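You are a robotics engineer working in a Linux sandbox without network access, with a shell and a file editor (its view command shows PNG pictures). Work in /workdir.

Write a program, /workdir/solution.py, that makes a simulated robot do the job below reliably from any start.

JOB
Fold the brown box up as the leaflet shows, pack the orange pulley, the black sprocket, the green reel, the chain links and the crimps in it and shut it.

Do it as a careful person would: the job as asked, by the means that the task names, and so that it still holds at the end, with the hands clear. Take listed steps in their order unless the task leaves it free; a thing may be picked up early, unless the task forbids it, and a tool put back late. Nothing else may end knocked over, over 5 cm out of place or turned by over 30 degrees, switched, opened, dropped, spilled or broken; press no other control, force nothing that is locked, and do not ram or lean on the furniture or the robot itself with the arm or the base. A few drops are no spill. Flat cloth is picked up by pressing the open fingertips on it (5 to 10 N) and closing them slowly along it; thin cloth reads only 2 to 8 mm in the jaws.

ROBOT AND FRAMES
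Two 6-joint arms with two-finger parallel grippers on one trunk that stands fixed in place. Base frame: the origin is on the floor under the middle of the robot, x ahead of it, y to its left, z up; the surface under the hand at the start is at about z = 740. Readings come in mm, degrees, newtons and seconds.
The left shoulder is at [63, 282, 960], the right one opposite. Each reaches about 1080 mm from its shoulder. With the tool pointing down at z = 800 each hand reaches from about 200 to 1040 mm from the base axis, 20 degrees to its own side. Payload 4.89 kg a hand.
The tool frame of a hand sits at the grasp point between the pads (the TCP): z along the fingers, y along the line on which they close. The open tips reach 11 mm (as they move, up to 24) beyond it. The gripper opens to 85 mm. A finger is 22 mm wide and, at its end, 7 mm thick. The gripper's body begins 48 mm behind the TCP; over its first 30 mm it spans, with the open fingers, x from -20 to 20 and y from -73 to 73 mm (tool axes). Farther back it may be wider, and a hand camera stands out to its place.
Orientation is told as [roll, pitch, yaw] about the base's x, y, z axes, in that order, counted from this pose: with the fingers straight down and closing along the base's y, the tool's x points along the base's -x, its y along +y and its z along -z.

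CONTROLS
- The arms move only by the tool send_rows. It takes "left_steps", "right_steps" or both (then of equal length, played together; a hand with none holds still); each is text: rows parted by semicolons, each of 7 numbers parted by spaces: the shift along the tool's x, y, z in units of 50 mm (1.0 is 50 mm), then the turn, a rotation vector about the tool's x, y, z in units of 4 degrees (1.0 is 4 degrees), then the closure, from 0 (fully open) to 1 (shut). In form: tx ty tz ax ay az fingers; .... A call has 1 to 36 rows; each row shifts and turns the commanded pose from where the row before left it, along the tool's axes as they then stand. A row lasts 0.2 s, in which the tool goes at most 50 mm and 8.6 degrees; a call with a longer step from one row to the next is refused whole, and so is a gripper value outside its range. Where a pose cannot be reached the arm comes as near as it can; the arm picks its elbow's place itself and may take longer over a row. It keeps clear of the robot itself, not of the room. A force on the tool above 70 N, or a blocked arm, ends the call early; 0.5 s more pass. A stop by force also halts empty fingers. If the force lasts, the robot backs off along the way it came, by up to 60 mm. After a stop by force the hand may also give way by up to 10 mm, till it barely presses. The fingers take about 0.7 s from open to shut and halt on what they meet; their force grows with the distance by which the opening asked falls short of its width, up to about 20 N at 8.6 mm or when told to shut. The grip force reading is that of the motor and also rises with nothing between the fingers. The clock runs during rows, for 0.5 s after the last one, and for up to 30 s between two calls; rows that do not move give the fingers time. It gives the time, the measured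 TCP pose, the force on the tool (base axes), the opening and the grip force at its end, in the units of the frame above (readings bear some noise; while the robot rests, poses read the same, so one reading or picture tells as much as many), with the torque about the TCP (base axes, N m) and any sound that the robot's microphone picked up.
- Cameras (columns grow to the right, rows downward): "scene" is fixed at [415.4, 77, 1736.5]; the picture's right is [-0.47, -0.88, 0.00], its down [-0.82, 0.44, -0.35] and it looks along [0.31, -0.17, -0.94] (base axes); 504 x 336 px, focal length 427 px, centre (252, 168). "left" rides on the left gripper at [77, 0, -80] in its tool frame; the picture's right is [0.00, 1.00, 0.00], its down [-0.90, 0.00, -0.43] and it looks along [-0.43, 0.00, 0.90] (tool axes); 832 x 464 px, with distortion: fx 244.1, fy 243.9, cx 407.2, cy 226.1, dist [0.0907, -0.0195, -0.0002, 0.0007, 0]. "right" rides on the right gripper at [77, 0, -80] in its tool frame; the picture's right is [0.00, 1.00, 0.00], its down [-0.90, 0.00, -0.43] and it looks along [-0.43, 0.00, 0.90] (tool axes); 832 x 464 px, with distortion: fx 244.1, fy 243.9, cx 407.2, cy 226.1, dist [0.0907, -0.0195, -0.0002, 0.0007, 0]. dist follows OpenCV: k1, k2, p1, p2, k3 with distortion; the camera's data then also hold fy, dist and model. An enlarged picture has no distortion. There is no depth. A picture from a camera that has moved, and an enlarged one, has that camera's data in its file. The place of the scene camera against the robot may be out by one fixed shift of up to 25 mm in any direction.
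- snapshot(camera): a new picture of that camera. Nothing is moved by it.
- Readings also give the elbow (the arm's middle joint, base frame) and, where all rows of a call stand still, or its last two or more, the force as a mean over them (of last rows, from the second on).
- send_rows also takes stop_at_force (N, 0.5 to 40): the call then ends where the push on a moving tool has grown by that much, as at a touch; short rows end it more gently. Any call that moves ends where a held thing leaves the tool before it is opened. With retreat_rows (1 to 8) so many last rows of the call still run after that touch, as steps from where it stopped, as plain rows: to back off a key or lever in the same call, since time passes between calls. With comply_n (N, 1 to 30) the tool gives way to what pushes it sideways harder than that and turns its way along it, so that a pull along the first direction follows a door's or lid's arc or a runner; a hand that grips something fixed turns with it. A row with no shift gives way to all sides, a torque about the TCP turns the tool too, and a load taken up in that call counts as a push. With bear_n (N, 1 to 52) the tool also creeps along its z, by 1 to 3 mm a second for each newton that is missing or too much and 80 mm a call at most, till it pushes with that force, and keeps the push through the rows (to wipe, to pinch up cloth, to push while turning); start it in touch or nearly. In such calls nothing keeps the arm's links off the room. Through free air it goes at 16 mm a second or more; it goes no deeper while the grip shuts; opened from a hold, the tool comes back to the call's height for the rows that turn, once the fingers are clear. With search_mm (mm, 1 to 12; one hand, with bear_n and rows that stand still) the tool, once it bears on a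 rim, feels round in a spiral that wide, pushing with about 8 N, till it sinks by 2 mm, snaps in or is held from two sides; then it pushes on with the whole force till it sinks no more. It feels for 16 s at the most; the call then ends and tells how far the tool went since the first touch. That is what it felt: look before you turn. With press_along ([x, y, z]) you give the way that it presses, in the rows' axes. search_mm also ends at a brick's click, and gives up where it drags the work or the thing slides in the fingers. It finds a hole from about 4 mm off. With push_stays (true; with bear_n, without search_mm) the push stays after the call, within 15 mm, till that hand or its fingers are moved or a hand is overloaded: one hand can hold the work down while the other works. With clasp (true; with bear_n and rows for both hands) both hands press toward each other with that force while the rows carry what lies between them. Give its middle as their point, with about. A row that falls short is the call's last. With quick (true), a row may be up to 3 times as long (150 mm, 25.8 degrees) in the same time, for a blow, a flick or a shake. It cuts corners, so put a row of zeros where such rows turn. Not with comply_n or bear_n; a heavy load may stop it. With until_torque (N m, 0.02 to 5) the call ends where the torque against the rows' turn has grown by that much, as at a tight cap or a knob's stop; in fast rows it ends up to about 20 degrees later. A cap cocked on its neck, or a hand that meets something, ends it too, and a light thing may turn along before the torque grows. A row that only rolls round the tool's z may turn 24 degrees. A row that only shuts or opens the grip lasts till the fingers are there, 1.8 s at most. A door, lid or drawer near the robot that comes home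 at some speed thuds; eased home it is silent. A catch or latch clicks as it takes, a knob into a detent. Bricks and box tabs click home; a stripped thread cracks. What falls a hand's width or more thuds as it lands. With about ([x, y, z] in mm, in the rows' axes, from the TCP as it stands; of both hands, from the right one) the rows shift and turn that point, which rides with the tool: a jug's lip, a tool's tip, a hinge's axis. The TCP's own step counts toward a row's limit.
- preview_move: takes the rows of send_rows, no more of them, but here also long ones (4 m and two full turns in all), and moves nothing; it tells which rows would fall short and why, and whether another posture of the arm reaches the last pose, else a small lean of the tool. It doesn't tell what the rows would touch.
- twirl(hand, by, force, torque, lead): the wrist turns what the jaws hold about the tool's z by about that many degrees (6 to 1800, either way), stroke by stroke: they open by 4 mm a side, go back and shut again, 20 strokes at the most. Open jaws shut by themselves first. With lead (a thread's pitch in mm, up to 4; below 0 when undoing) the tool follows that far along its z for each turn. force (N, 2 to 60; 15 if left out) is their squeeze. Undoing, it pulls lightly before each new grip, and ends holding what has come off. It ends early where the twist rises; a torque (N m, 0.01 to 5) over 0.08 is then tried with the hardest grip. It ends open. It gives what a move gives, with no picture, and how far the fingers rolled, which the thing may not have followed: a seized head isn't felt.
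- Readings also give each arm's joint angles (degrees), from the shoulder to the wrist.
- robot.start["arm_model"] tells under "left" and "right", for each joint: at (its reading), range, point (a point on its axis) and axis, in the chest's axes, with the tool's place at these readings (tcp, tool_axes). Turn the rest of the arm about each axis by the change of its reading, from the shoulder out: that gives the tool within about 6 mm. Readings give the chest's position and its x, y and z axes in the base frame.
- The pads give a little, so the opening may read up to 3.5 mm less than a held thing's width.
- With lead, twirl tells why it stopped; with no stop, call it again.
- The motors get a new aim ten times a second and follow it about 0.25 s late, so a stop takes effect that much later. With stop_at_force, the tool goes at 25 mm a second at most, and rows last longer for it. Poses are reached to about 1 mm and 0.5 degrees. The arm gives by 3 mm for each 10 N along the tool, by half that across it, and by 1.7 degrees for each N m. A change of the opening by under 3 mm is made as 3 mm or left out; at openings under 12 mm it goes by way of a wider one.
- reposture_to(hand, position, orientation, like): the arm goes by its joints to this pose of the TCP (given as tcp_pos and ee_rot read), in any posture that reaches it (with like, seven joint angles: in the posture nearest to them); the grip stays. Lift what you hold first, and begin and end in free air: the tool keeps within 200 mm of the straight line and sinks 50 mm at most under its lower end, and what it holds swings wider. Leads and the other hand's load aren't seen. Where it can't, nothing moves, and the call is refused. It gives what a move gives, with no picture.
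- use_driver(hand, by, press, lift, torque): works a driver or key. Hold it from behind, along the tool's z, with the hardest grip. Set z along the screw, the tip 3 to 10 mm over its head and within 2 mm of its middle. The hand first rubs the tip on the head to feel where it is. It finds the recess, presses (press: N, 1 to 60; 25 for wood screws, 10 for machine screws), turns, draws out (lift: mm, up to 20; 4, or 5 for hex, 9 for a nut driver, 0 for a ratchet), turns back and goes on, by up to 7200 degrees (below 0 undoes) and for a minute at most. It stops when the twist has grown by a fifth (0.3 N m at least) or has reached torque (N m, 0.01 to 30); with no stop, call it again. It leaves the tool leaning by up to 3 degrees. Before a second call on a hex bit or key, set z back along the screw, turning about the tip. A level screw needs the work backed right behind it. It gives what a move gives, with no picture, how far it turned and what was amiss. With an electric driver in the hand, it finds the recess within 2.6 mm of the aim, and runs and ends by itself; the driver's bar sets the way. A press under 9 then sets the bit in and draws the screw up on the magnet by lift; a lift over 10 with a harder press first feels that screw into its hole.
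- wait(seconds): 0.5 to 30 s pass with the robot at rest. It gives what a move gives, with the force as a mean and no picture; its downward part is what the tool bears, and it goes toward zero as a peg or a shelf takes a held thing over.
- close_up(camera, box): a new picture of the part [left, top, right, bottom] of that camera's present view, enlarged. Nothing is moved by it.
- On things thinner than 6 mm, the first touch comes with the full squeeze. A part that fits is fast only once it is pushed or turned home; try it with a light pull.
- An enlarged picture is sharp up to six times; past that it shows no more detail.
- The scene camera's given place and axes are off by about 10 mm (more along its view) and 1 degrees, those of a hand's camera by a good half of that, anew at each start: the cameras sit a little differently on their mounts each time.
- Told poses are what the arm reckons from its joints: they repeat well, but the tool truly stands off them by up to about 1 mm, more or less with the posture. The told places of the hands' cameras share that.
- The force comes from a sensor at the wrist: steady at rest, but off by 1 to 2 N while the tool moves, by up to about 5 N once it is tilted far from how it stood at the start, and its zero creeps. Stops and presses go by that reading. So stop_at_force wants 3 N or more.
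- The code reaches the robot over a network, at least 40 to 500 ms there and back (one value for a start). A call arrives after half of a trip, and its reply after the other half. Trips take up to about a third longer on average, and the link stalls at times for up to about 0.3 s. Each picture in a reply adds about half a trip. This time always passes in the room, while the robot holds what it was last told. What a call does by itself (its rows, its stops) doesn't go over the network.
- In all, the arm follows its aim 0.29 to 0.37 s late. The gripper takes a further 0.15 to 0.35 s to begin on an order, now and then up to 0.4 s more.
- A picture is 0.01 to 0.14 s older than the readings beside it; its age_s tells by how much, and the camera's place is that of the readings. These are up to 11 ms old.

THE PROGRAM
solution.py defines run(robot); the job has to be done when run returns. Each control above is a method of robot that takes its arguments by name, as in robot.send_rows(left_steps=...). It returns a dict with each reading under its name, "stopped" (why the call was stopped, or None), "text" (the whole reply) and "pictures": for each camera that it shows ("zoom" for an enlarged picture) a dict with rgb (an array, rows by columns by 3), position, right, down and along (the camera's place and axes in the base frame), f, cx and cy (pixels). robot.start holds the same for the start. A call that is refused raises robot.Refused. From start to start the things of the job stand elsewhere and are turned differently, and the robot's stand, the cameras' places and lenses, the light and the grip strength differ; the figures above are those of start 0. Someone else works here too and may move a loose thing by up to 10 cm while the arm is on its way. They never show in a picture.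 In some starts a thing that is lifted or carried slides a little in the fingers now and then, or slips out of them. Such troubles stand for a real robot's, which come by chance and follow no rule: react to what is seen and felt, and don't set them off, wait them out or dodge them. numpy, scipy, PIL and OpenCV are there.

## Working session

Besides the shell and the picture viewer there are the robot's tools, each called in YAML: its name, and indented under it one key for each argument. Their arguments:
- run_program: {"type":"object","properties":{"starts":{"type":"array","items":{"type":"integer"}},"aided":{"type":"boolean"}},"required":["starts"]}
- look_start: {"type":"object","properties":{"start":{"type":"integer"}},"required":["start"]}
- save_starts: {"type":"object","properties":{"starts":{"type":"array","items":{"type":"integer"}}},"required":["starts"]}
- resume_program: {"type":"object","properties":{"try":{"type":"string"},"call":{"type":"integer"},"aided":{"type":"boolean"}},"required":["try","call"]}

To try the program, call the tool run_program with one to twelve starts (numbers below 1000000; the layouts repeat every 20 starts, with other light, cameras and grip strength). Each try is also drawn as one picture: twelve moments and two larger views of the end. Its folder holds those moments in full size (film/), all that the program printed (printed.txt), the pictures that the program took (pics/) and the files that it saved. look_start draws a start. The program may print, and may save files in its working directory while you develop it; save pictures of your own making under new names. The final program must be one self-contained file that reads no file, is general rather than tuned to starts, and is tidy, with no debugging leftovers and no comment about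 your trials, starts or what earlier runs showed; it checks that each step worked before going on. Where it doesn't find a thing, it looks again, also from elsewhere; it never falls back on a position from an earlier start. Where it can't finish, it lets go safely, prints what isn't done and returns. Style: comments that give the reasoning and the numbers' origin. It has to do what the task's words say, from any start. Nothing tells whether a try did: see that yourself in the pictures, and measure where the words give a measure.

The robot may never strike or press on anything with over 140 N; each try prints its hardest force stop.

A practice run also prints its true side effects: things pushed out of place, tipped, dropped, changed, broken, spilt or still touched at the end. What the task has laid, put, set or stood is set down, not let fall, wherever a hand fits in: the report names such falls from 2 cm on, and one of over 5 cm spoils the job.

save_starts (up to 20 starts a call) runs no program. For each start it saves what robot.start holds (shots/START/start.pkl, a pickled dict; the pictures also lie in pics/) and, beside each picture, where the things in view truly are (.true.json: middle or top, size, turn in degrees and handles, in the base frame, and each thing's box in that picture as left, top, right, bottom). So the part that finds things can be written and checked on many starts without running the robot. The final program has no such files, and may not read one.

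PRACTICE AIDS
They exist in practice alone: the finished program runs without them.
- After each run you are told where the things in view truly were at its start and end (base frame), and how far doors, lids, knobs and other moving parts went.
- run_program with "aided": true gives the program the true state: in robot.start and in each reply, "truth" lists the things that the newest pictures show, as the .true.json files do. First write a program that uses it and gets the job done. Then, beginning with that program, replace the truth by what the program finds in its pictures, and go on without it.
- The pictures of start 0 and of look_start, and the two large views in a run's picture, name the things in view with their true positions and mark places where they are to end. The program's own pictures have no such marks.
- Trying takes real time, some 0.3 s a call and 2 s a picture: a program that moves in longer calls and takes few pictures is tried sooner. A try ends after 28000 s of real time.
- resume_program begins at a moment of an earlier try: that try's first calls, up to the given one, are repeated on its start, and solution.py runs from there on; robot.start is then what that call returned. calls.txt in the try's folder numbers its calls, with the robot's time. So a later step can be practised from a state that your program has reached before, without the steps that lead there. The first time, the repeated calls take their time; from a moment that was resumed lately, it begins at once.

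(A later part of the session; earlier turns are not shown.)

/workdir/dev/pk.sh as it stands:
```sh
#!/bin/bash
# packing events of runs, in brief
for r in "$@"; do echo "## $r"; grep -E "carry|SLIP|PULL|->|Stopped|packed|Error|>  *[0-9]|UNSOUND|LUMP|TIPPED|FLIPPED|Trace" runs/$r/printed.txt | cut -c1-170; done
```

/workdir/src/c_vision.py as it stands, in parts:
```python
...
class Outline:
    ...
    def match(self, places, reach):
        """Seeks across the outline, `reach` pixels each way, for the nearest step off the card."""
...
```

```bash
cd /workdir; ev(){ sed -n "/SLIP $2/,\$p" runs/$1/printed.txt | grep -v " l (" | python3 -c "
import sys,re
k=sys.argv[1]; out=[]
for l in sys.stdin:
    l=l.strip()
    m=re.match(r'(\d+) (in|out)',l)
    if m:
        x=re.search(k+r'[A-Z ]*\([-\d,]*\)( e[\d.]+)?',l)
        out.append(m.group(1)+m.group(2)[0]+' '+x.group(0)[4:] if x else '.')
    elif l: out.append('['+l[:60]+']')
print(' '.join(out)[:1500])" $3; echo; }; ev 084_start302 chain link; ev 084_start306 crimps crim; ev 084_start311 black spro; ev 084_start309 green reel;  ev 084_start309 chain link; dev/pk.sh 084_start308 | tail -22 | cut -c1-150; tail -8 runs/084_start308/printed.txt | cut -c1-150
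```

```text
[SLIP chain links [77. 72. 74.]] . . . 393o (95,42,0) e33.5 [PULL chain links 393] . . . 402o (91,18,0) e53.8 [PULL chain links 402] . . . . 412o (116,70,0) e39.3 [PULL chain links 413] . . . . 424o (108,31,0) e49.7 [PULL chain links 424] . . . 433o (96,29,0) e44.5 [PULL chain links 433] . . . 442o (95,42,0) e33.0 [PULL chain links 442] . . . 451o (91,18,0) e53.6 [PULL chain links 451] . . . . 461o (117,70,0) e39.7 [PULL chain links 462] . . . . 473o (108,30,0) e50.5 [PULL chain links 473] . . . [Stopped: the chain links cannot be packed. Not done: pack, s] [483 end [734.3 -97.9   1.7] err [0.3 0.  0.4]] [calls 483 t 1185.1 cpu 68]

[SLIP crimps [ 93. 155.  74.]] . . . 471o (94,148,0) e2.8 [PULL crimps 471] . . . 484o (94,145,0) e5.2 [PULL crimps 484] . . . 497o (93,148,0) e1.9 [PULL crimps 497] . . . 510o (93,143,0) e5.1 [PULL crimps 510] . . . 523o (94,145,0) e3.8 [PULL crimps 523] . . . 536o (94,146,0) e2.7 [PULL crimps 536] . . . 549o (94,142,0) e5.3 [PULL crimps 549] . . . 562o (93,145,0) e1.6 [PULL crimps 562] . . . 575o (93,140,0) e4.9 [PULL crimps 575] . . . [Stopped: the crimps cannot be packed. Not done: pack, shut l] [589 end [ 633.8 -100.5    0.1] err [-1.2  0.4  0.1] flap 130] [calls 589 t 1499.3 cpu 111]

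[SLIP black sprocket [ 17. 147.  74.]] . . . 311o  FLIPPED(26,146,0) e4.6 [PULL black sprocket 311] . . . . 326o  TIPPED(22,141,0) e5.5 [PULL black sprocket 326] . . . 339o  FLIPPED(31,140,0) e8.0 342o  FLIPPED(30,138,0) e5.6 345o  FLIPPED(29,141,0) e8.6 348o  FLIPPED(29,138,0) e5.8 351o  FLIPPED(29,140,0) e8.2 . . . 359o  FLIPPED(28,137,0) e5.9 362o  FLIPPED(29,140,0) e8.4 365o  FLIPPED(29,137,0) e5.3 368o  FLIPPED(30,141,0) e8.9 371o  FLIPPED(29,137,0) e5.2 . . . 379o  FLIPPED(27,136,0) e4.0 382o  FLIPPED(29,140,0) e7.9 385o  FLIPPED(29,138,0) e5.6 388o  FLIPPED(29,140,0) e8.1 391o  FLIPPED(29,138,0) e5.7 . . . 399o  FLIPPED(29,139,0) e7.5 402o  FLIPPED(30,141,0) e8.7 405o  FLIPPED(29,138,0) e6.0 408o  FLIPPED(29,140,0) e8.0 . . . . . 421o  FLIPPED(24,130,0) e6.3 424o  FLIPPED(29,140,0) e8.4 427o  FLIPPED(29,138,0) e5.6 430o  FLIPPED(29,140,0) e8.1 433o  FLIPPED(29,138,0) e6.3 . . . 441o  FLIPPED(31,140,0) e8.3 444o  FLIPPED(30,137,0) e5.5 447o  FLIPPED(29,140,0) e8.3 450o  FLIPPED(29,137,0) e5.6 453o  FLIPPED(30,140,0) e8.6 . . . [Stopped: the black sprocket cannot be packed. Not done: pack] [462 end [633.2 -98.    0.3] err [-1.  -0.4  0.1]] [calls 462 t 1034.7 cpu 70]

[SLIP green reel [ 62. 139.  74.]] . . . 459o (61,133,0) e1.7 462o (59,133,0) e2.7 [carry green reel lean 15 way 0 from [ 59. 133.   5.]] [-> True] 477i (6,18,3) e1.1 . . [carry chain links lean -15 way 0 from [163. 187.  15.]] [SLIP chain links [ 52. 102.  74.]] 494i (6,18,3) e0.8 496i (5,18,3) e1.2 498i (6,18,3) e1.0 . [PULL chain links 500] 507i (6,17,3) e0.9 509i (5,18,3) e1.8 511i (6,18,3) e0.9 . [PULL chain links 513] 520i (6,17,3) e0.8 522i (5,18,3) e2.1 524i (6,18,3) e1.1 . [PULL chain links 526] 533i (6,18,3) e0.8 535i (5,18,3) e1.7 537i (6,18,3) e1.2 . [PULL chain links 539] 546i (6,17,3) e0.9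 548i (5,18,3) e1.5 550i (6,18,3) e1.3 . [PULL chain links 552] 559i (6,17,3) e0.8 561i (5,18,3) e1.6 563i (6,18,3) e1.1 . [PULL chain links 565] 572i (6,18,3) e0.5 574i (5,18,3) e1.8 576i (6,18,3) e1.0 . [PULL chain links 578] 585i (6,18,3) e0.8 587i (5,19,3) e1.9 589i (6,18,3) e1.2 . [PULL chain links 591] 598i (6,17,3) e0.8 600i (5,18,3) e1.9 602i (6,18,3) e1.0 . . [carry chain links lean -15 way 90 from [ 98. 124.   5.]] [-> True] 622i (6,17,3) e1.2 . [PULL crimps 624] 631i (6,17,3) e0.9 633i (5,19,3) e2.1 635i (6,18,3) e1.2 . [PULL crimps 637] 644i (6,18,3) e1.2 646i (5,18,3) e1.8 648i (6,18,3) e1.2 . [PULL crimps 650] 657i (6,18,3) e0.6 659i (5,18,3) e1.9 661i (5,18,3) e1.2 . [PULL crimps 663] 670i (6,18,3) e1.0 672i (5,19,3) e2.1 674i (6,18,3) e1.4 . [PULL crimps 676] 683i (6,18,3) e0.7 685i (5,19,3) e2.3 687i (6,18,3) e1.2 . [PULL crimps 689] 696i (6,18,3) e0.6 698i (5,

[SLIP chain links [ 52. 102.  74.]] . . . 500o (98,141,0) e2.7 [PULL chain links 500] . . . 513o (98,135,0) e4.6 [PULL chain links 513] . . . 526o (99,137,0) e1.4 [PULL chain links 526] . . . 539o (98,131,0) e5.3 [PULL chain links 539] . . . 552o (101,132,0) e3.3 [PULL chain links 552] . . . 565o (102,132,0) e3.1 [PULL chain links 565] . . . 578o (101,129,0) e3.8 [PULL chain links 578] . . . 591o (100,128,0) e1.5 [PULL chain links 591] . . . 604o (98,120,0) e2.2 607o (98,124,0) e1.4 [carry chain links lean -15 way 90 from [ 98. 124.   5.]] [-> True] 622i (-43,32,3) e0.6 . [PULL crimps 624] 631i (-43,32,3) e0.9 633i (-44,31,3) e1.3 . . [PULL crimps 637] 644i (-44,32,3) e0.1 646i (-45,31,3) e1.1 . . [PULL crimps 650] 657i (-44,32,3) e0.3 659i (-45,31,3) e1.4 . . [PULL crimps 663] 670i (-44,32,3) e0.4 672i (-45,31,3) e1.3 . . [PULL crimps 676] 683i (-44,32,3) e0.4 685i (-44,31,3) e1.1 . . [PULL crimps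 689] 696i (-44,32,3) e0.6 698i (-45,31,3) e1.1 . . [PULL crimps 702] 709i (-44,32,3) e0.6 711i (-45,31,3) e1.2 . . [PULL crimps 715] 722i (-44,32,3) e0.2 724i (-45,31,3) e1.0 . . [PULL crimps 728] 735i (-44,32,3) e0.4 737i (-45,31,3) e0.9 . . [PULL crimps 741] 748i (-43,32,3) e0.6 750i (-45,31,3) e0.8 . [Stopped: the crimps cannot be packed. Not done: pack, shut l] [755 end [535.5 -49.8   0.8] err [-1.5 -0.7  0.1]] [calls 755 t 1616.1 cpu 167]

   carry black sprocket lean 15 way 105 from [ 74. 191.  18.]
   -> True
   carry green reel lean 15 way 75 from [119. 271.  15.]
   SLIP green reel [ 62. 124.  74.]
   carry green reel lean 15 way 0 from [ 61. 135.   5.]
   -> True
   carry chain links lean 15 way 90 from [163. 190.  15.]
   SLIP chain links [ 90. 105.  74.]
    439 out link TIPPED(92,122,0) e8.1 y89 crim(212,272,10) e3.7 y-3
    442 out link TIPPED(93,122,0) e8.3 y-89
   carry chain links lean 15 way 90 from [ 93. 122.  10.]
   -> True
    457 in pull(52,-25,3) e1.4 spro(-48,-22,3) e0.4 reel(-4,-36,3) e1.3 link TIPPED(25,30,3) e5.9 y-72
   carry crimps lean 15 way 90 from [208. 269.  15.]
   SLIP crimps [27. 85. 74.]
    474 in pull(52,-25,3) e1.2 spro(-49,-22,3) e0.2 reel(-4,-36,3) e1.4 link TIPPED(25,30,3) e6.2 y-72
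    478 in pull(51,-25,3) e1.9 reel(-3,-36,3) e1.1 link TIPPED(24,30,3) e5.7 y-70
   carry crimps lean 15 way 0 from [ 27. 119.   5.]
   -> True
    500 in pull(52,-25,3) e1.7 spro(-49,-21,3) e0.5 reel(-4,-36,3) e1.6 link TIPPED(24,31,3) e5.3 y-73 crim(-24,26,3) e0.6 y-2
    502 in pull(51,-25,3) e1.4 spro(-49,-21,3) e0.4 reel(-4,-36,3) e1.2 link TIPPED(24,31,3) e5.8 y-72 crim(-25,26,3) e0.6 y-2
The box is folded, packed and shut.
  504 l (163, 0) [ 582.6 -101.    -0. ] err [-1.4 -0.2 -0.1] 
  522 l (250, 0) [ 583.8 -102.6   -0.4] err [-0.4 -1.3  0. ] nw 88/87 lid 84/84 flap 88/92 nbe 92/89
  524 l (129, 7) [ 583.4 -101.6   -0.5] err [-0.6 -0.4  0.2] lid 43/84 nw 67/87
  542 l (255, 0) [ 584.  -104.4   -0.5] err [-1.  -1.2 -0.5] lid 89/89 flap 88/90
The box is folded, packed and shut.
  545 end [ 584.  -104.4   -0.5] err [-0.8 -1.  -0.2] bw 88/87 fbe 95/89
calls 545 t 1221.2 cpu 57
                                                                                                                                                      
```

```bash
cd /workdir; ls; wc -l src/*.py; cat src/e_job.py
```

```text
dev
pics
runs
shots
solution.py
src
src_v1
src_v2
src_v3
src_v4
start0
   94 src/a_geometry.py
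   97 src/b_blank.py
  297 src/c_vision.py
  203 src/c_x_parts.py
  155 src/d_hands.py
  807 src/e_job.py
   15 src/g_run.py
 1668 total


# ---------------------------------------------------------------- the job

# From here a hand's camera sees the box's back half, its lid and its front half.
BACK_VIEW = Pose((0, -120, 160), tool(90), 0)
LID_VIEW = Pose((0, -290, 150), tool(90), 0)
FRONT_VIEW = Pose((0, 130, 150), tool(-90, 15, 90), 0)


class Edge:
    """A flap that lies flat, as the shut fingers meet it.

    The fingers close along the flap, so that the back of one finger faces its edge. A place is
    given by that finger's outer corner: how far out from the crease, and how high.
    """

    def __init__(self, crease, azimuth, length, spin):
        self.crease = np.array([*crease, 0.0])
        self.outward = heading(azimuth)
        self.length = length
        self.axes = tool(spin)

    def at(self, out, z):
        return Pose(self.crease + self.outward * (out + FINGER_THICKNESS) + UP * z, self.axes, 0)


def straddle(inner, outer):
    """The pose that has the two finger tips at these places (v, z) over the box's middle line."""
    (v, z), (apart, lower) = np.add(inner, outer) / 2, np.subtract(outer, inner) * (1, -1)
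    return Pose((0, v, z), tool(0, np.degrees(np.arctan2(lower, apart)), 90), np.hypot(apart, lower))


class Job:
    def __init__(self, robot):
        self.robot = robot
        self.hands = Hands(robot)
        self.mounts = {LEFT: np.zeros(6), RIGHT: np.zeros(6)}
        self.angles = {}            # creases as last seen or expected
        self.doubts = {}            # how far, in degrees, the loose ones may be off
        self.sightings = {}         # the parts, where they were last seen
        self.handicaps = {name: part.handicaps() for name, part in PARTS.items()}
        self.table_edge = self.board = None

    # ------------------------------------------------------------ looking

    def view(self, hand):
        return View(hand, self.robot.snapshot(camera=hand)['pictures'][hand], self.mounts[hand])

    def expect(self, name, angle, doubt=None):
        self.angles[name] = angle
        self.doubts.pop(name, None)
        if doubt:
            self.doubts[name] = doubt

    def locate(self, hand, crease=None):
        """Finds the box in a new picture, near its last place or else farther off.

        The crease that is named may stand at any angle.
        """
        view, frame, angles = self.view(hand), self.hands.frame, dict(self.angles)
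        if crease:
            angles[crease] = search_crease(view, frame, angles, crease, self.board)
        fit = Fit([view], frame, angles, self.doubts)
        if not fit.sound():
            fit = Fit([view], search_box(view, frame, angles, 120, 40), angles, self.doubts)
        if fit.sound():
            self.hands.frame, self.angles = fit.frame, fit.angles
        return fit

    def look(self, hand, *path, crease=None):
        """Goes to the last of these poses and finds the box from there, or else from nearby."""
        self.hands.go(hand, *path)
        away = np.array([0, -40 if hand == RIGHT else 40, 0])
        for offset in (None, UP * 60, away - [50, 0, 0], [50, 0, 0] - away):
            if offset is not None:
                self.hands.shift(hand, offset)
            fit = self.locate(hand, crease)
            if fit.sound():
                return fit
        raise Stuck('the box cannot be made out')

    def gauge(self, name, expected, hand, *path):
        """Looks at what angle a crease has come to rest."""
        self.expect(name, expected, 10)
        self.look(hand, *path, crease=name)
        return self.angles[name]

    def find_blank(self):
        """Looks over the table from high up till the flat blank shows."""
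        hands = self.hands
        hands.frame = TABLE
        hands.go(LEFT, Pose((560, 260, 290), tool(), 85))
        for x, y in ((640, -230), (540, -230), (720, -330), (640, -80)):
            hands.go(RIGHT, Pose((x, y, 290), tool(), 85))
            view = self.view(RIGHT)
            fit = Fit([view], search_box(view, Frame(x + 60, y + 60, 0), {}, 220, 45), {}, {}, {RIGHT: np.zeros(6)})
            if fit.agrees():
                hands.frame = fit.frame
                return view
        raise Stuck('the flat box cannot be found')

    def survey(self):
        """Finds the blank, the table's edge and the board, and measures how the cameras are mounted.

        The blank serves as the target: only the true mounts make its outline agree between
        views with the hand spun and leant in different ways.
        """
        hands = self.hands
        stations = {
            RIGHT: [Pose((-10, -68, 210), tool()), Pose((0, -140, 190), tool(80)),
                    Pose((-30, -100, 120), tool(0, 25, 180)), Pose((0, -40, 190), tool(-80))],
            LEFT: [Pose((-70, 90, 210), tool(0, 15, 135)), Pose((-50, 90, 190), tool(-70, 15, 135)),
                   Pose((-50, 110, 120), tool(0, 25, 170)), Pose((-50, 60, 190), tool(60, 30, 100))]}
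        for _ in range(3):
            views = [self.find_blank()]
            for hand, poses in stations.items():
                for pose in poses:
                    hands.go(hand, pose)
                    views.append(self.view(hand))
                self.park(hand)
            fit = Fit(views, hands.frame, {}, {}, self.mounts)
            if fit.sound():         # it is not if the blank was moved meanwhile
                self.mounts, hands.frame = fit.mounts, fit.frame
                self.table_edge, self.board = map_table(views, fit.frame)
                if self.board:
                    return
        raise Stuck('the views of the table do not agree')

    def park(self, hand):
        side = 1 if hand == LEFT else -1
        self.hands.go(hand, Pose((-120, 260 * side, 220), tool()))

    # ------------------------------------------------------------ holding and shifting the box

    def drag(self, offset, grip_v):
        """Shifts the box over the table under the right hand's open finger tips."""
        hands = self.hands
        way = np.append(offset, 0) @ hands.frame.axes
        hands.go(RIGHT, Pose((0, grip_v, 70), tool(), 85))
        if not hands.move(RIGHT, Pose((0, grip_v, 6)), step=10, stop_at_force=6):
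            # 10 N is enough for the tips to hold the card; it builds up in ten rows that stand still.
            # The card trails the tips by about 3 mm.
            hands.move(RIGHT, *[Pose()] * 10, Pose(way * (1 + 3 / np.linalg.norm(way)) + (0, grip_v, 6)),
                       step=10, bear_n=10)
            hands.frame = Frame(*hands.frame.pose + (*offset, 0))
        hands.let_up(RIGHT, 40)

    def swing(self, angle):
        """Turns the box by a push on the edge of a wing; card pressed from above would not turn.

        Pushed there, the blank turns about its centre of percussion, near the front crease.
        """
        hands, s = self.hands, -np.sign(angle)
        edge = Edge((s * WING_U, -220), 90 - 90 * s, WING_HEIGHT, 90)
        hands.go(RIGHT, edge.at(edge.length + 12, 60))
        ground = max(0.0, self.feel_table(RIGHT, edge)) + 0.5
        pivot, touch = np.array([0, 80, 0]), edge.at(edge.length, ground)
        turns = [turn(UP, a) for a in np.linspace(0, angle, 6)]
        hands.move(RIGHT, *[Pose(pivot + rotation @ (touch.tip - pivot), rotation @ touch.axes) for rotation in turns],
                   step=5)
        hands.frame = Frame(*hands.frame.to_base(pivot - turns[-1] @ pivot)[:2], hands.frame.pose[2] + angle)
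        hands.go(RIGHT, edge.at(edge.length + 12, ground + 2), edge.at(edge.length + 12, 70), step=15)

    def slide_to(self, x, y, grip_v):
        """Brings the middle of the base to (x, y), with the box square to the table's edge."""
        for _ in range(10):
            self.look(RIGHT, Pose((-10, grip_v, 200), tool(), 85))
            offset, yaw = (x, y) - self.hands.frame.pose[:2], self.hands.frame.pose[2]
            if np.linalg.norm(offset) > (7 if abs(yaw) < 2.5 else 35):
                self.drag(offset, grip_v)
            elif abs(yaw) >= 2.5:
                self.swing(-np.clip(yaw, -25, 25))
            else:
                return
        raise Stuck('the box does not slide to the working place')

    def hold_down(self, hand, v, axes, viewpoint):
        """Pins the box to the table with one hand's shut fingers; the other hand then finds it anew.

        Lifting a flap by its edge pushes the box along with up to 20 N, so this takes 48 N.
        """
        hands, other = self.hands, RIGHT if hand == LEFT else LEFT
        z = CARD + corner_drop(axes)
        for _ in range(3):
            hands.go(hand, Pose((0, v, z + 70), axes, 0))
            self.look(other, viewpoint)
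            hands.go(hand, Pose((0, v, z + 70), axes))
            if not hands.move(hand, Pose((0, v, z + 2)), step=10, stop_at_force=6):
                hands.bear(hand, 48)
                self.look(other, viewpoint)
                if np.hypot(*(hands.pose(hand).tip[:2] - (0, v))) < 10:
                    return
            hands.let_up(hand, 50)
        raise Stuck('the box cannot be held down')

    def pin_at(self, place, grip_v, hold_v, lean, viewpoint):
        """Slides the box to a place and has the left hand hold it there; again, if it is moved in between."""
        hands, axes = self.hands, tool(0, lean, 90)
        for _ in range(3):
            self.slide_to(*place, grip_v)
            hands.go(RIGHT, viewpoint)
            hands.go(LEFT, Pose((0, max(-60, hold_v + 58), 125), axes, 0))
            self.hold_down(LEFT, hold_v, axes, viewpoint)
            if np.linalg.norm(hands.frame.pose[:2] - place) < 20 and abs(hands.frame.pose[2]) < 8:
                return
            hands.let_up(LEFT, 100)
            self.park(LEFT)
        raise Stuck('the box does not stay at the working place')

    # ------------------------------------------------------------ folding a flap that lies flat

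    def feel_table(self, hand, edge):
        """Sets the finger down outside the edge; gives the height at which it stands.

        Beyond the table's edge it meets nothing and ends a little under the card, which suits.
        """
        out = edge.length + 9
        self.hands.go(hand, edge.at(out, 25), edge.at(out, 6), step=25)
        self.hands.move(hand, edge.at(out, -3), step=2, stop_at_force=4)
        return self.hands.pose(hand).tip[2]

    def lift_edge(self, hand, edge, overlap):
        """Presses the finger against the edge and takes it up by friction, through 48 degrees.

        The edge then stays some 10 mm up, where the finger gets a safe hold of it.
        `overlap` is how far the finger is sent into the edge; the arm gives by 1 mm for each
        2 N. If the edge slips off, it has mostly risen a little and is easier to catch.
        """
        hands, length = self.hands, edge.length
        ground = self.feel_table(hand, edge)
        for _ in range(4):
            hands.move(hand, edge.at(length + 9, ground), edge.at(length - overlap, ground), step=3)
            if hands.force(hand) @ edge.outward < 3:        # it is up already
                return ground + 1
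            hands.move(hand, *[edge.at(length * cosd(a) - overlap * min(1, 1.5 - a / 60),
                                       ground + length * sind(a) * (1 - 0.15 * (a / 48) ** 3))
                               for a in np.arange(2.4, 48.1, 2.4)], step=5)
            lifted = hands.force(hand) @ edge.outward > 2.5
            hands.go(hand, edge.at(length + 9, hands.aimed(hand).tip[2]), edge.at(length + 9, ground + 1), step=10)
            if lifted:
                return ground + 1
            overlap += 1.5
        raise Stuck('a flap cannot be lifted off the table')

    def crease(self, edge, angle):
        """Folds a flap well past upright with the right hand: card springs back by two fifths."""
        hands, length = self.hands, edge.length
        radius = length - 10
        ground = self.lift_edge(RIGHT, edge, 9 if edge.outward[0] < -0.5 else 10)
        # The tip keeps 10 mm under the edge, which rides on the finger's knuckle till the flap is steep.
        path = [edge.at(length * cosd(a) + np.interp(a, (45, 75), (-6, CARD / 2)),
                        np.clip(length * sind(a) - 10, ground, radius)) for a in range(15, 81, 5)]
        path += [edge.at(radius * cosd(a) + CARD / 2 * sind(a), radius * sind(a) + CARD / 2 * (1 - cosd(a)))
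                 for a in [*range(90, angle - 4, 10), angle]]
        hands.move(RIGHT, *path, step=7)
        hands.wait(8)               # the longer it is held, the less it springs back
        hands.go(RIGHT, edge.at(-12, radius), edge.at(-4, length + 12), edge.at(0, length + 40), step=10)

    def fold_up(self, name, edge, angle, viewpoint):
        for _ in range(3):
            self.hands.go(RIGHT, edge.at(edge.length + 9, 90))
            self.crease(edge, angle)
            expected = 0.62 * angle - 10
            if self.gauge(name, expected, RIGHT, viewpoint) > expected - 12:
                return
        raise Stuck('the %s does not fold' % name)

    # ------------------------------------------------------------ the leaflet's steps

    def fold_sides(self):
        """Leaflet 2: the left hand holds the base, the right one folds the sides up.

        At the working place both hands reach all round the blank. The near flaps overhang the table
        by 25 to 37 mm, so a finger gets under their edges, and 35 mm are left toward the board.
        """
        self.pin_at((self.table_edge + 95, self.board.near_y - 220), -35, 22, 37, BACK_VIEW)
        for name, s in SIDES.items():
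            self.fold_up(name + ' side', Edge((s * SIDE_U, -20), 90 - 90 * s, SIDE_HEIGHT, 90), 150, BACK_VIEW)

    def fold_ear(self, hand, s, end, axes, squeeze):
        """Folds an ear of the side at sign s; `end` is +1 for the front and -1 for the back.

        The shut fingers sweep it in by 75 degrees, 30 mm from its crease. One finger then carries
        on while the other goes round outside the side, and ear and side are pinched together to
        an opening of `squeeze`: a push alone would only fold the side open again.
        """
        hands, radius = self.hands, 30

        def at(u, v, width=0, z=18):
            """u: the inner finger's pad; v: the fingers' edge toward the box's middle."""
            return Pose((s * (u + width / 2), end * (v + FINGER_WIDTH / 2), z), axes, width)

        hands.go(hand, at(132, EAR_V + radius, z=85), at(132, EAR_V + radius), step=25)
        hands.move(hand, *[at(SIDE_U + 9 - radius * sind(a), EAR_V + radius * cosd(a) + CARD / 2 * sind(a))
                           for a in range(-15, 76, 15)], step=7)
        u, v = SIDE_U - radius, EAR_V + CARD / 2 + radius * cosd(75)
        path = [at(u, v, 8), at(u, v, 116 - u)]
< truncated lines 319-539 >
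... box; looks from more sides if an expected one does not show.

        The camera stands over a wall each time, so that no wall hides anything.
        """
        seen = set()
        for tip, spin in (((15, 0, 150), 0), ((0, -22, 150), -75), ((35, 25, 115), 10)):
            fit = self.look(LEFT, Pose(tip, leaning(spin)))
            seen |= self.see_parts(fit.outlines[0].view, inside=True)
            if expected <= seen:
                break
        return seen

    def seek(self, name, spin):
        """Looks for a part over the board, and all round the board and the box; True if it shows.

        Whatever the spin, these views show nearly every place twice.
        """
        hands = self.hands
        board = hands.frame.from_base(self.board.frame.origin)
        for tip in (board + (-30, 0, 200), (-20, 140, 200), (100, 130, 200), board + (-130, 90, 200),
                    board + (40, 110, 200), (160, 0, 220)):
            hands.go(LEFT, Pose(tip, leaning(spin), 60))
            if name in self.see_parts(self.view(LEFT)):
                return True
        return False

    def surroundings(self, name):
        """Points on the box's upright edges, and point sets of what else is in a part's way, in the box's frame."""
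        card = np.vstack([PANELS[panel].edge @ rotation.T + shift
                          for panel, (rotation, shift) in folded(self.angles).items()])
        others = [sighting.placed() for other, sighting in self.sightings.items() if other != name]
        if not self.board.carries(self.sightings[name].foot):
            others.append(self.board.rim)
        return card[card[:, 2] > 10], [self.hands.frame.from_base(points) for points in others]

    def choose_slot(self, name, way, lean):
        """Where to set a part down that is held along `way`: its own slot, or the nearest with room.

        Gives what speaks against that place, in mm of detour, and the hand's pose.
        """
        shape, (card, others) = self.sightings[name].shape, self.surroundings(name)
        others = [points for points in others if margin(points) > -40]
        obstacles = np.vstack([card[card[:, 1] > LID_V], *others])
        offsets = np.mgrid[-100:101:4, -80:81:4].reshape(2, -1).T
        best = (np.inf, None)
        for spin in range(-90, 46, 15):
            feet = np.c_[offsets + PARTS[name].slot, np.full(len(offsets), CARD)]
            outlines = Sighting(shape, (0, 0, 0), spin + 90 - way).placed() + feet[:, None]
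            room = np.min([margin(outlines) + 2] + [gap(outlines, points) for points in others], axis=0)
            feet, room = feet[room > 2], room[room > 2]
            opening = shape.width(way) + 8
            room = np.minimum(room, room_for_hand(feet + UP * shape.grip, leaning(spin, lean), opening, obstacles))
            costs = np.linalg.norm(feet[:, :2] - PARTS[name].slot, axis=1) + cramp(room) + abs(spin + 20) / 30
            if len(costs) and costs.min() < best[0]:
                best = costs.min(), Pose(feet[costs.argmin()] + UP * shape.grip, leaning(spin, lean))
        return best

    def choose_grip(self, name, favourite):
        """How to take a part, with room for the hand there and in the box, and near a favourite spin.

        Gives the hand's pose, the part's own azimuth that the jaws close along and the lean, or None.
        """
        hands, sighting = self.hands, self.sightings[name]
        card, others = self.surroundings(name)
        shape, tip = sighting.shape, hands.frame.from_base(sighting.foot + UP * sighting.shape.grip)
        # Leaning more, the arm reaches 60 mm farther; leaning back, it clears a wall on the camera's side.
        for lean in (15, 30, -15):
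            grips, slots = [], {}
            for way in shape.ways:
                spin = wrap(sighting.yaw - hands.frame.pose[2] + way - 70, 180) - 20
                grip = Pose(tip, leaning(spin, lean), shape.width(way) + SPARE_OPENING)
                room = room_for_hand(tip[None], grip.axes, grip.width, np.vstack([card, *others]))[0]
                kind = round(shape.width(way))
                if kind not in slots:
                    slots[kind] = self.choose_slot(name, way, lean)[0]
                # A narrow grip leaves more choice in the box for the parts that follow.
                grips.append((cramp(room) + slots[kind] + grip.width / 2 + abs(spin - favourite) / 20, way, grip))
            for cost, way, grip in sorted(grips, key=lambda grip: grip[0]):
                if np.isfinite(cost) and hands.reaches(LEFT, aloft(grip), grip):
                    return grip, way, lean
        return None

    def pull_clear(self, name):
        """Drags a part that leaves the jaws no room 20 mm toward open ground, under the shut finger tips."""
        hands, sighting = self.hands, self.sightings[name]
        card, others = self.surroundings(name)
        obstacles = np.vstack([card, *others])
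        top = hands.frame.from_base(sighting.foot + UP * sighting.shape.points[:, 2].max())

        def clearance(point):
            return min(np.linalg.norm((obstacles - point)[:, :2], axis=1).min(),
                       hands.frame.to_base(point)[0] - self.table_edge)

        goal = max((top + 20 * heading(a) for a in range(0, 360, 15)), key=clearance)
        room, axes = max(((room_for_hand(np.array([top, goal]), axes, 0, obstacles).min(), axes)
                          for axes in (leaning(spin, lean) for spin in (-90, -45, 0, 45) for lean in (15, -15))),
                         key=lambda choice: choice[0])
        start = Pose(top, axes, 0)
        if room < 1 or not hands.reaches(LEFT, aloft(start), start):
            return
        hands.go(LEFT, aloft(start))
        if hands.move(LEFT, Pose(hands.frame.from_base(sighting.foot + UP * 10)), step=3, stop_at_force=4):
            # The pads hold better than the table does; 5 N is light enough for the small cartons.
            hands.move(LEFT, *[Pose()] * 4, Pose([*goal[:2], hands.aimed(LEFT).tip[2]]), step=2,
                       bear_n=5, press_along=hands.downward(LEFT))
        hands.aim[LEFT] = hands.tcp(LEFT)
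        hands.go(LEFT, aloft(hands.aimed(LEFT)), step=15)

    def approach(self, name, spin):
        """Brings the hand over a part and looks again, since it may have been moved meanwhile.

        Gives the grip as choose_grip does. Over a part in the box, the walls would be in the camera's way.
        """
        hands = self.hands
        for _ in range(4):
            choice = self.choose_grip(name, spin)
            if not choice:
                self.pull_clear(name)
                break
            here, there = hands.aimed(LEFT), aloft(choice[0])
            hands.go(LEFT, there)
            settled = np.linalg.norm(here.tip - there.tip) < 8 and angle_between(here, there) < 20
            if settled or self.in_box(self.sightings[name].foot):
                return choice
            if name not in self.see_parts(self.view(LEFT)):
                break
        return None

    def grasp(self, grip):
        """Goes down round a part and shuts the jaws; True if they hold it."""
        hands = self.hands
        if hands.move(LEFT, grip, step=5, stop_at_force=5):
            if hands.pose(LEFT).tip[2] > grip.tip[2] + 7:       # on top of something
                return False
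            hands.shift(LEFT, UP * 2)
        hands.move(LEFT, *[Pose(width=0)] * 6)
        return hands.holding(LEFT)

    def let_go(self):
        self.hands.release(LEFT)
        self.hands.go(LEFT, aloft(self.hands.aimed(LEFT)), step=15)

    def lower(self, place):
        """Lowers the held part till it touches; True if that is about at the place's height."""
        hands = self.hands
        hands.go(LEFT, Pose(aloft(place).tip, place.axes), step=20, swing=6)
        if not hands.move(LEFT, Pose(place.tip + UP * 8), step=5, stop_at_force=5, carrying=True):
            hands.move(LEFT, Pose(place.tip - UP * 3), step=1.5, stop_at_force=4, carrying=True)
        # It may have slid a little in the fingers; much higher, it is on a wall or another part.
        return hands.holding(LEFT) and hands.pose(LEFT).tip[2] < place.tip[2] + 12

    def carry(self, name, grip, way, lean):
        """Brings the held part into the box; True if it came to stand on the base.

        Else it has slipped, or is back where it came from.
        """
        hands, frame = self.hands, self.hands.frame
        if hands.move(LEFT, Pose(aloft(grip).tip), step=12, carrying=True):
            return False
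        for _ in range(3):
            slot = self.choose_slot(name, way, lean)[1]
            if not slot or hands.move(LEFT, aloft(slot), step=20, swing=6, carrying=True):
                break
            self.look(LEFT)
            if hands.holding(LEFT) and self.lower(slot):
                return True
            hands.go(LEFT, aloft(slot), step=15)
            if not hands.holding(LEFT):
                break
            self.check_box(set())
        if hands.holding(LEFT):
            tip, axes = frame.to_base(grip.tip), frame.axes @ grip.axes
            self.lower(Pose(hands.frame.from_base(tip), hands.frame.axes.T @ axes))
        return False

    def transfer(self, name, spin):
        """One try at taking a part into the box with the left hand; True if it was set down there."""
        choice, placed = self.approach(name, spin), False
        if choice:
            if self.grasp(choice[0]):
                placed = self.carry(name, *choice)
            else:                   # perhaps it lies another way up than it seemed to
                self.handicaps[name][PARTS[name].shapes.index(self.sightings[name].shape)] += 1
            self.let_go()
        return placed

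    def lies_clear(self, name):
        """False if a part that was set down in the box shows where the lid's wings or flap will come."""
        return (name not in self.check_box({name})
                or margin(self.hands.frame.from_base(self.sightings[name].placed())) > 0)

    def pack_part(self, name):
        """Takes a part into the box. If it slips or was moved, it is sought and taken again.

        The hand comes with another spin each time, since glare may hide the part from one side.
        """
        for attempt, spin in enumerate((-10, 20, -40, 45, -70) * 2):
            if attempt and name in self.check_box({name}) or self.seek(name, spin):
                if self.transfer(name, spin) and self.lies_clear(name):
                    return
            else:                   # it may lie askew: from now on, a lump of its colour will do
                self.handicaps[name][-1] = 2.5
        if name not in self.check_box({name}):
            raise Stuck('the %s cannot be packed' % name)

    def pack(self):
        """Packs the parts in the order of the task, and then counts them."""
        self.park(RIGHT)
        for name in PARTS:
            self.pack_part(name)
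        # One that was felt to land in the box and shows nowhere outside is hidden by the others.
        for name in set(PARTS) - self.check_box(set(PARTS)):
            if self.seek(name, 0):
                self.pack_part(name)

    # ------------------------------------------------------------ shutting

    def tuck_wings(self):
        """Stands the back wall up and brings the lid down till both wings are inside; False if it jams."""
        hands = self.hands
        hands.move(RIGHT, *[self.behind_lid(*a) for a in ((35, 0), (50, 5), (65, 10), (80, 15), (88, 26))], step=8)
        # The second finger opens past the near wing, dips and pushes it in.
        hands.move(RIGHT, *[self.behind_lid(88, 26, 0, *finger) for finger in ((85, 0), (85, 25), (60, 25))],
                   step=5, swing=4)
        jammed = hands.move(RIGHT, *[self.behind_lid(90, lid, 0, 60, 25) for lid in (36, 44, 52, 60)],
                            step=4, stop_at_force=12)
        if not jammed:              # it rises over the lid's edge before it shuts, or it would push the box along
            fingers = (75, 25), (75, -12), (35, -6), (0, 0)
            hands.move(RIGHT, *[self.behind_lid(90, 60, 0, *finger) for finger in fingers], step=5, swing=4)
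        return not jammed

    def bring_lid_down(self):
        """One try at shutting the lid. The sweep begins behind it, however far it has sprung back."""
        hands = self.hands
        self.look(LEFT, FRONT_VIEW)
        start = self.behind_lid(35, 0, 20)
        hands.go(RIGHT, Pose(start.tip + [0, -25, 100], start.axes, 0), start, step=25)
        # The left fingers hold the box by the ridge. Their slanting side reaches 5 mm past it
        # and funnels the flap inside.
        ridge = np.array([10, WALL_V - 2, RIDGE_Z])
        hands.go(LEFT, Pose(ridge + UP * 40, tool(-90, 15, 90), 0), Pose(ridge + UP * 7))
        hands.move(LEFT, Pose(ridge - UP * 4), step=2, stop_at_force=4)
        hands.bear(LEFT, 20)
        free = self.tuck_wings() and not hands.move(RIGHT, *[self.behind_lid(90, lid) for lid in (68, 75, 82)],
                                                    step=4, stop_at_force=12)
        hands.let_up(LEFT, 0)
        hands.go(LEFT, Pose((10, 150, 100)))
        if free:
            hands.move(RIGHT, *[self.behind_lid(90, lid) for lid in (90, 96)], step=3, stop_at_force=12)
            hands.wait(10)
        hands.shift(RIGHT, [0, -20, 100], step=15)
        self.park(RIGHT)

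    def lid_is_shut(self):
        """Looks from the side. A lid that springs back does so within seconds."""
        angles, doubts = dict(self.angles), dict(self.doubts)
        self.hands.wait(10)
        self.expect('back wall', 90, 5)
        for name in ('near wing', 'far wing', 'flap'):
            self.expect(name, 88)
        with suppress(Stuck):
            if self.gauge('lid', 90, LEFT, Pose((-60, 20, 140), leaning(0))) > 86:
                return True
        self.angles, self.doubts = angles, doubts
        self.expect('lid', 38, 15)
        return False

    def shut_lid(self):
        """Leaflet 8."""
        for _ in range(3):
            self.bring_lid_down()
            if self.lid_is_shut():
                return
        raise Stuck('the lid does not stay shut')

    def withdraw(self):
        """Sets down what a hand still holds, lets go and lifts both hands clear."""
        hands = self.hands
        for hand in (LEFT, RIGHT):
            with suppress(Stuck, self.robot.Refused):
                hands.aim[hand] = hands.tcp(hand)
                if hands.holding(hand):
                    hands.move(hand, Pose([*hands.pose(hand).tip[:2], 3]), step=3, stop_at_force=4, carrying=True)
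                    hands.release(hand)
                hands.let_up(hand, max(0.0, 160 - hands.pose(hand).tip[2]))

    def steps(self):
        return [self.survey, self.fold_sides, self.fold_back_ears, self.fold_front_ears, self.fold_front_wall,
                self.fold_lid_flaps, self.raise_back_wall, self.pack, self.shut_lid]
```

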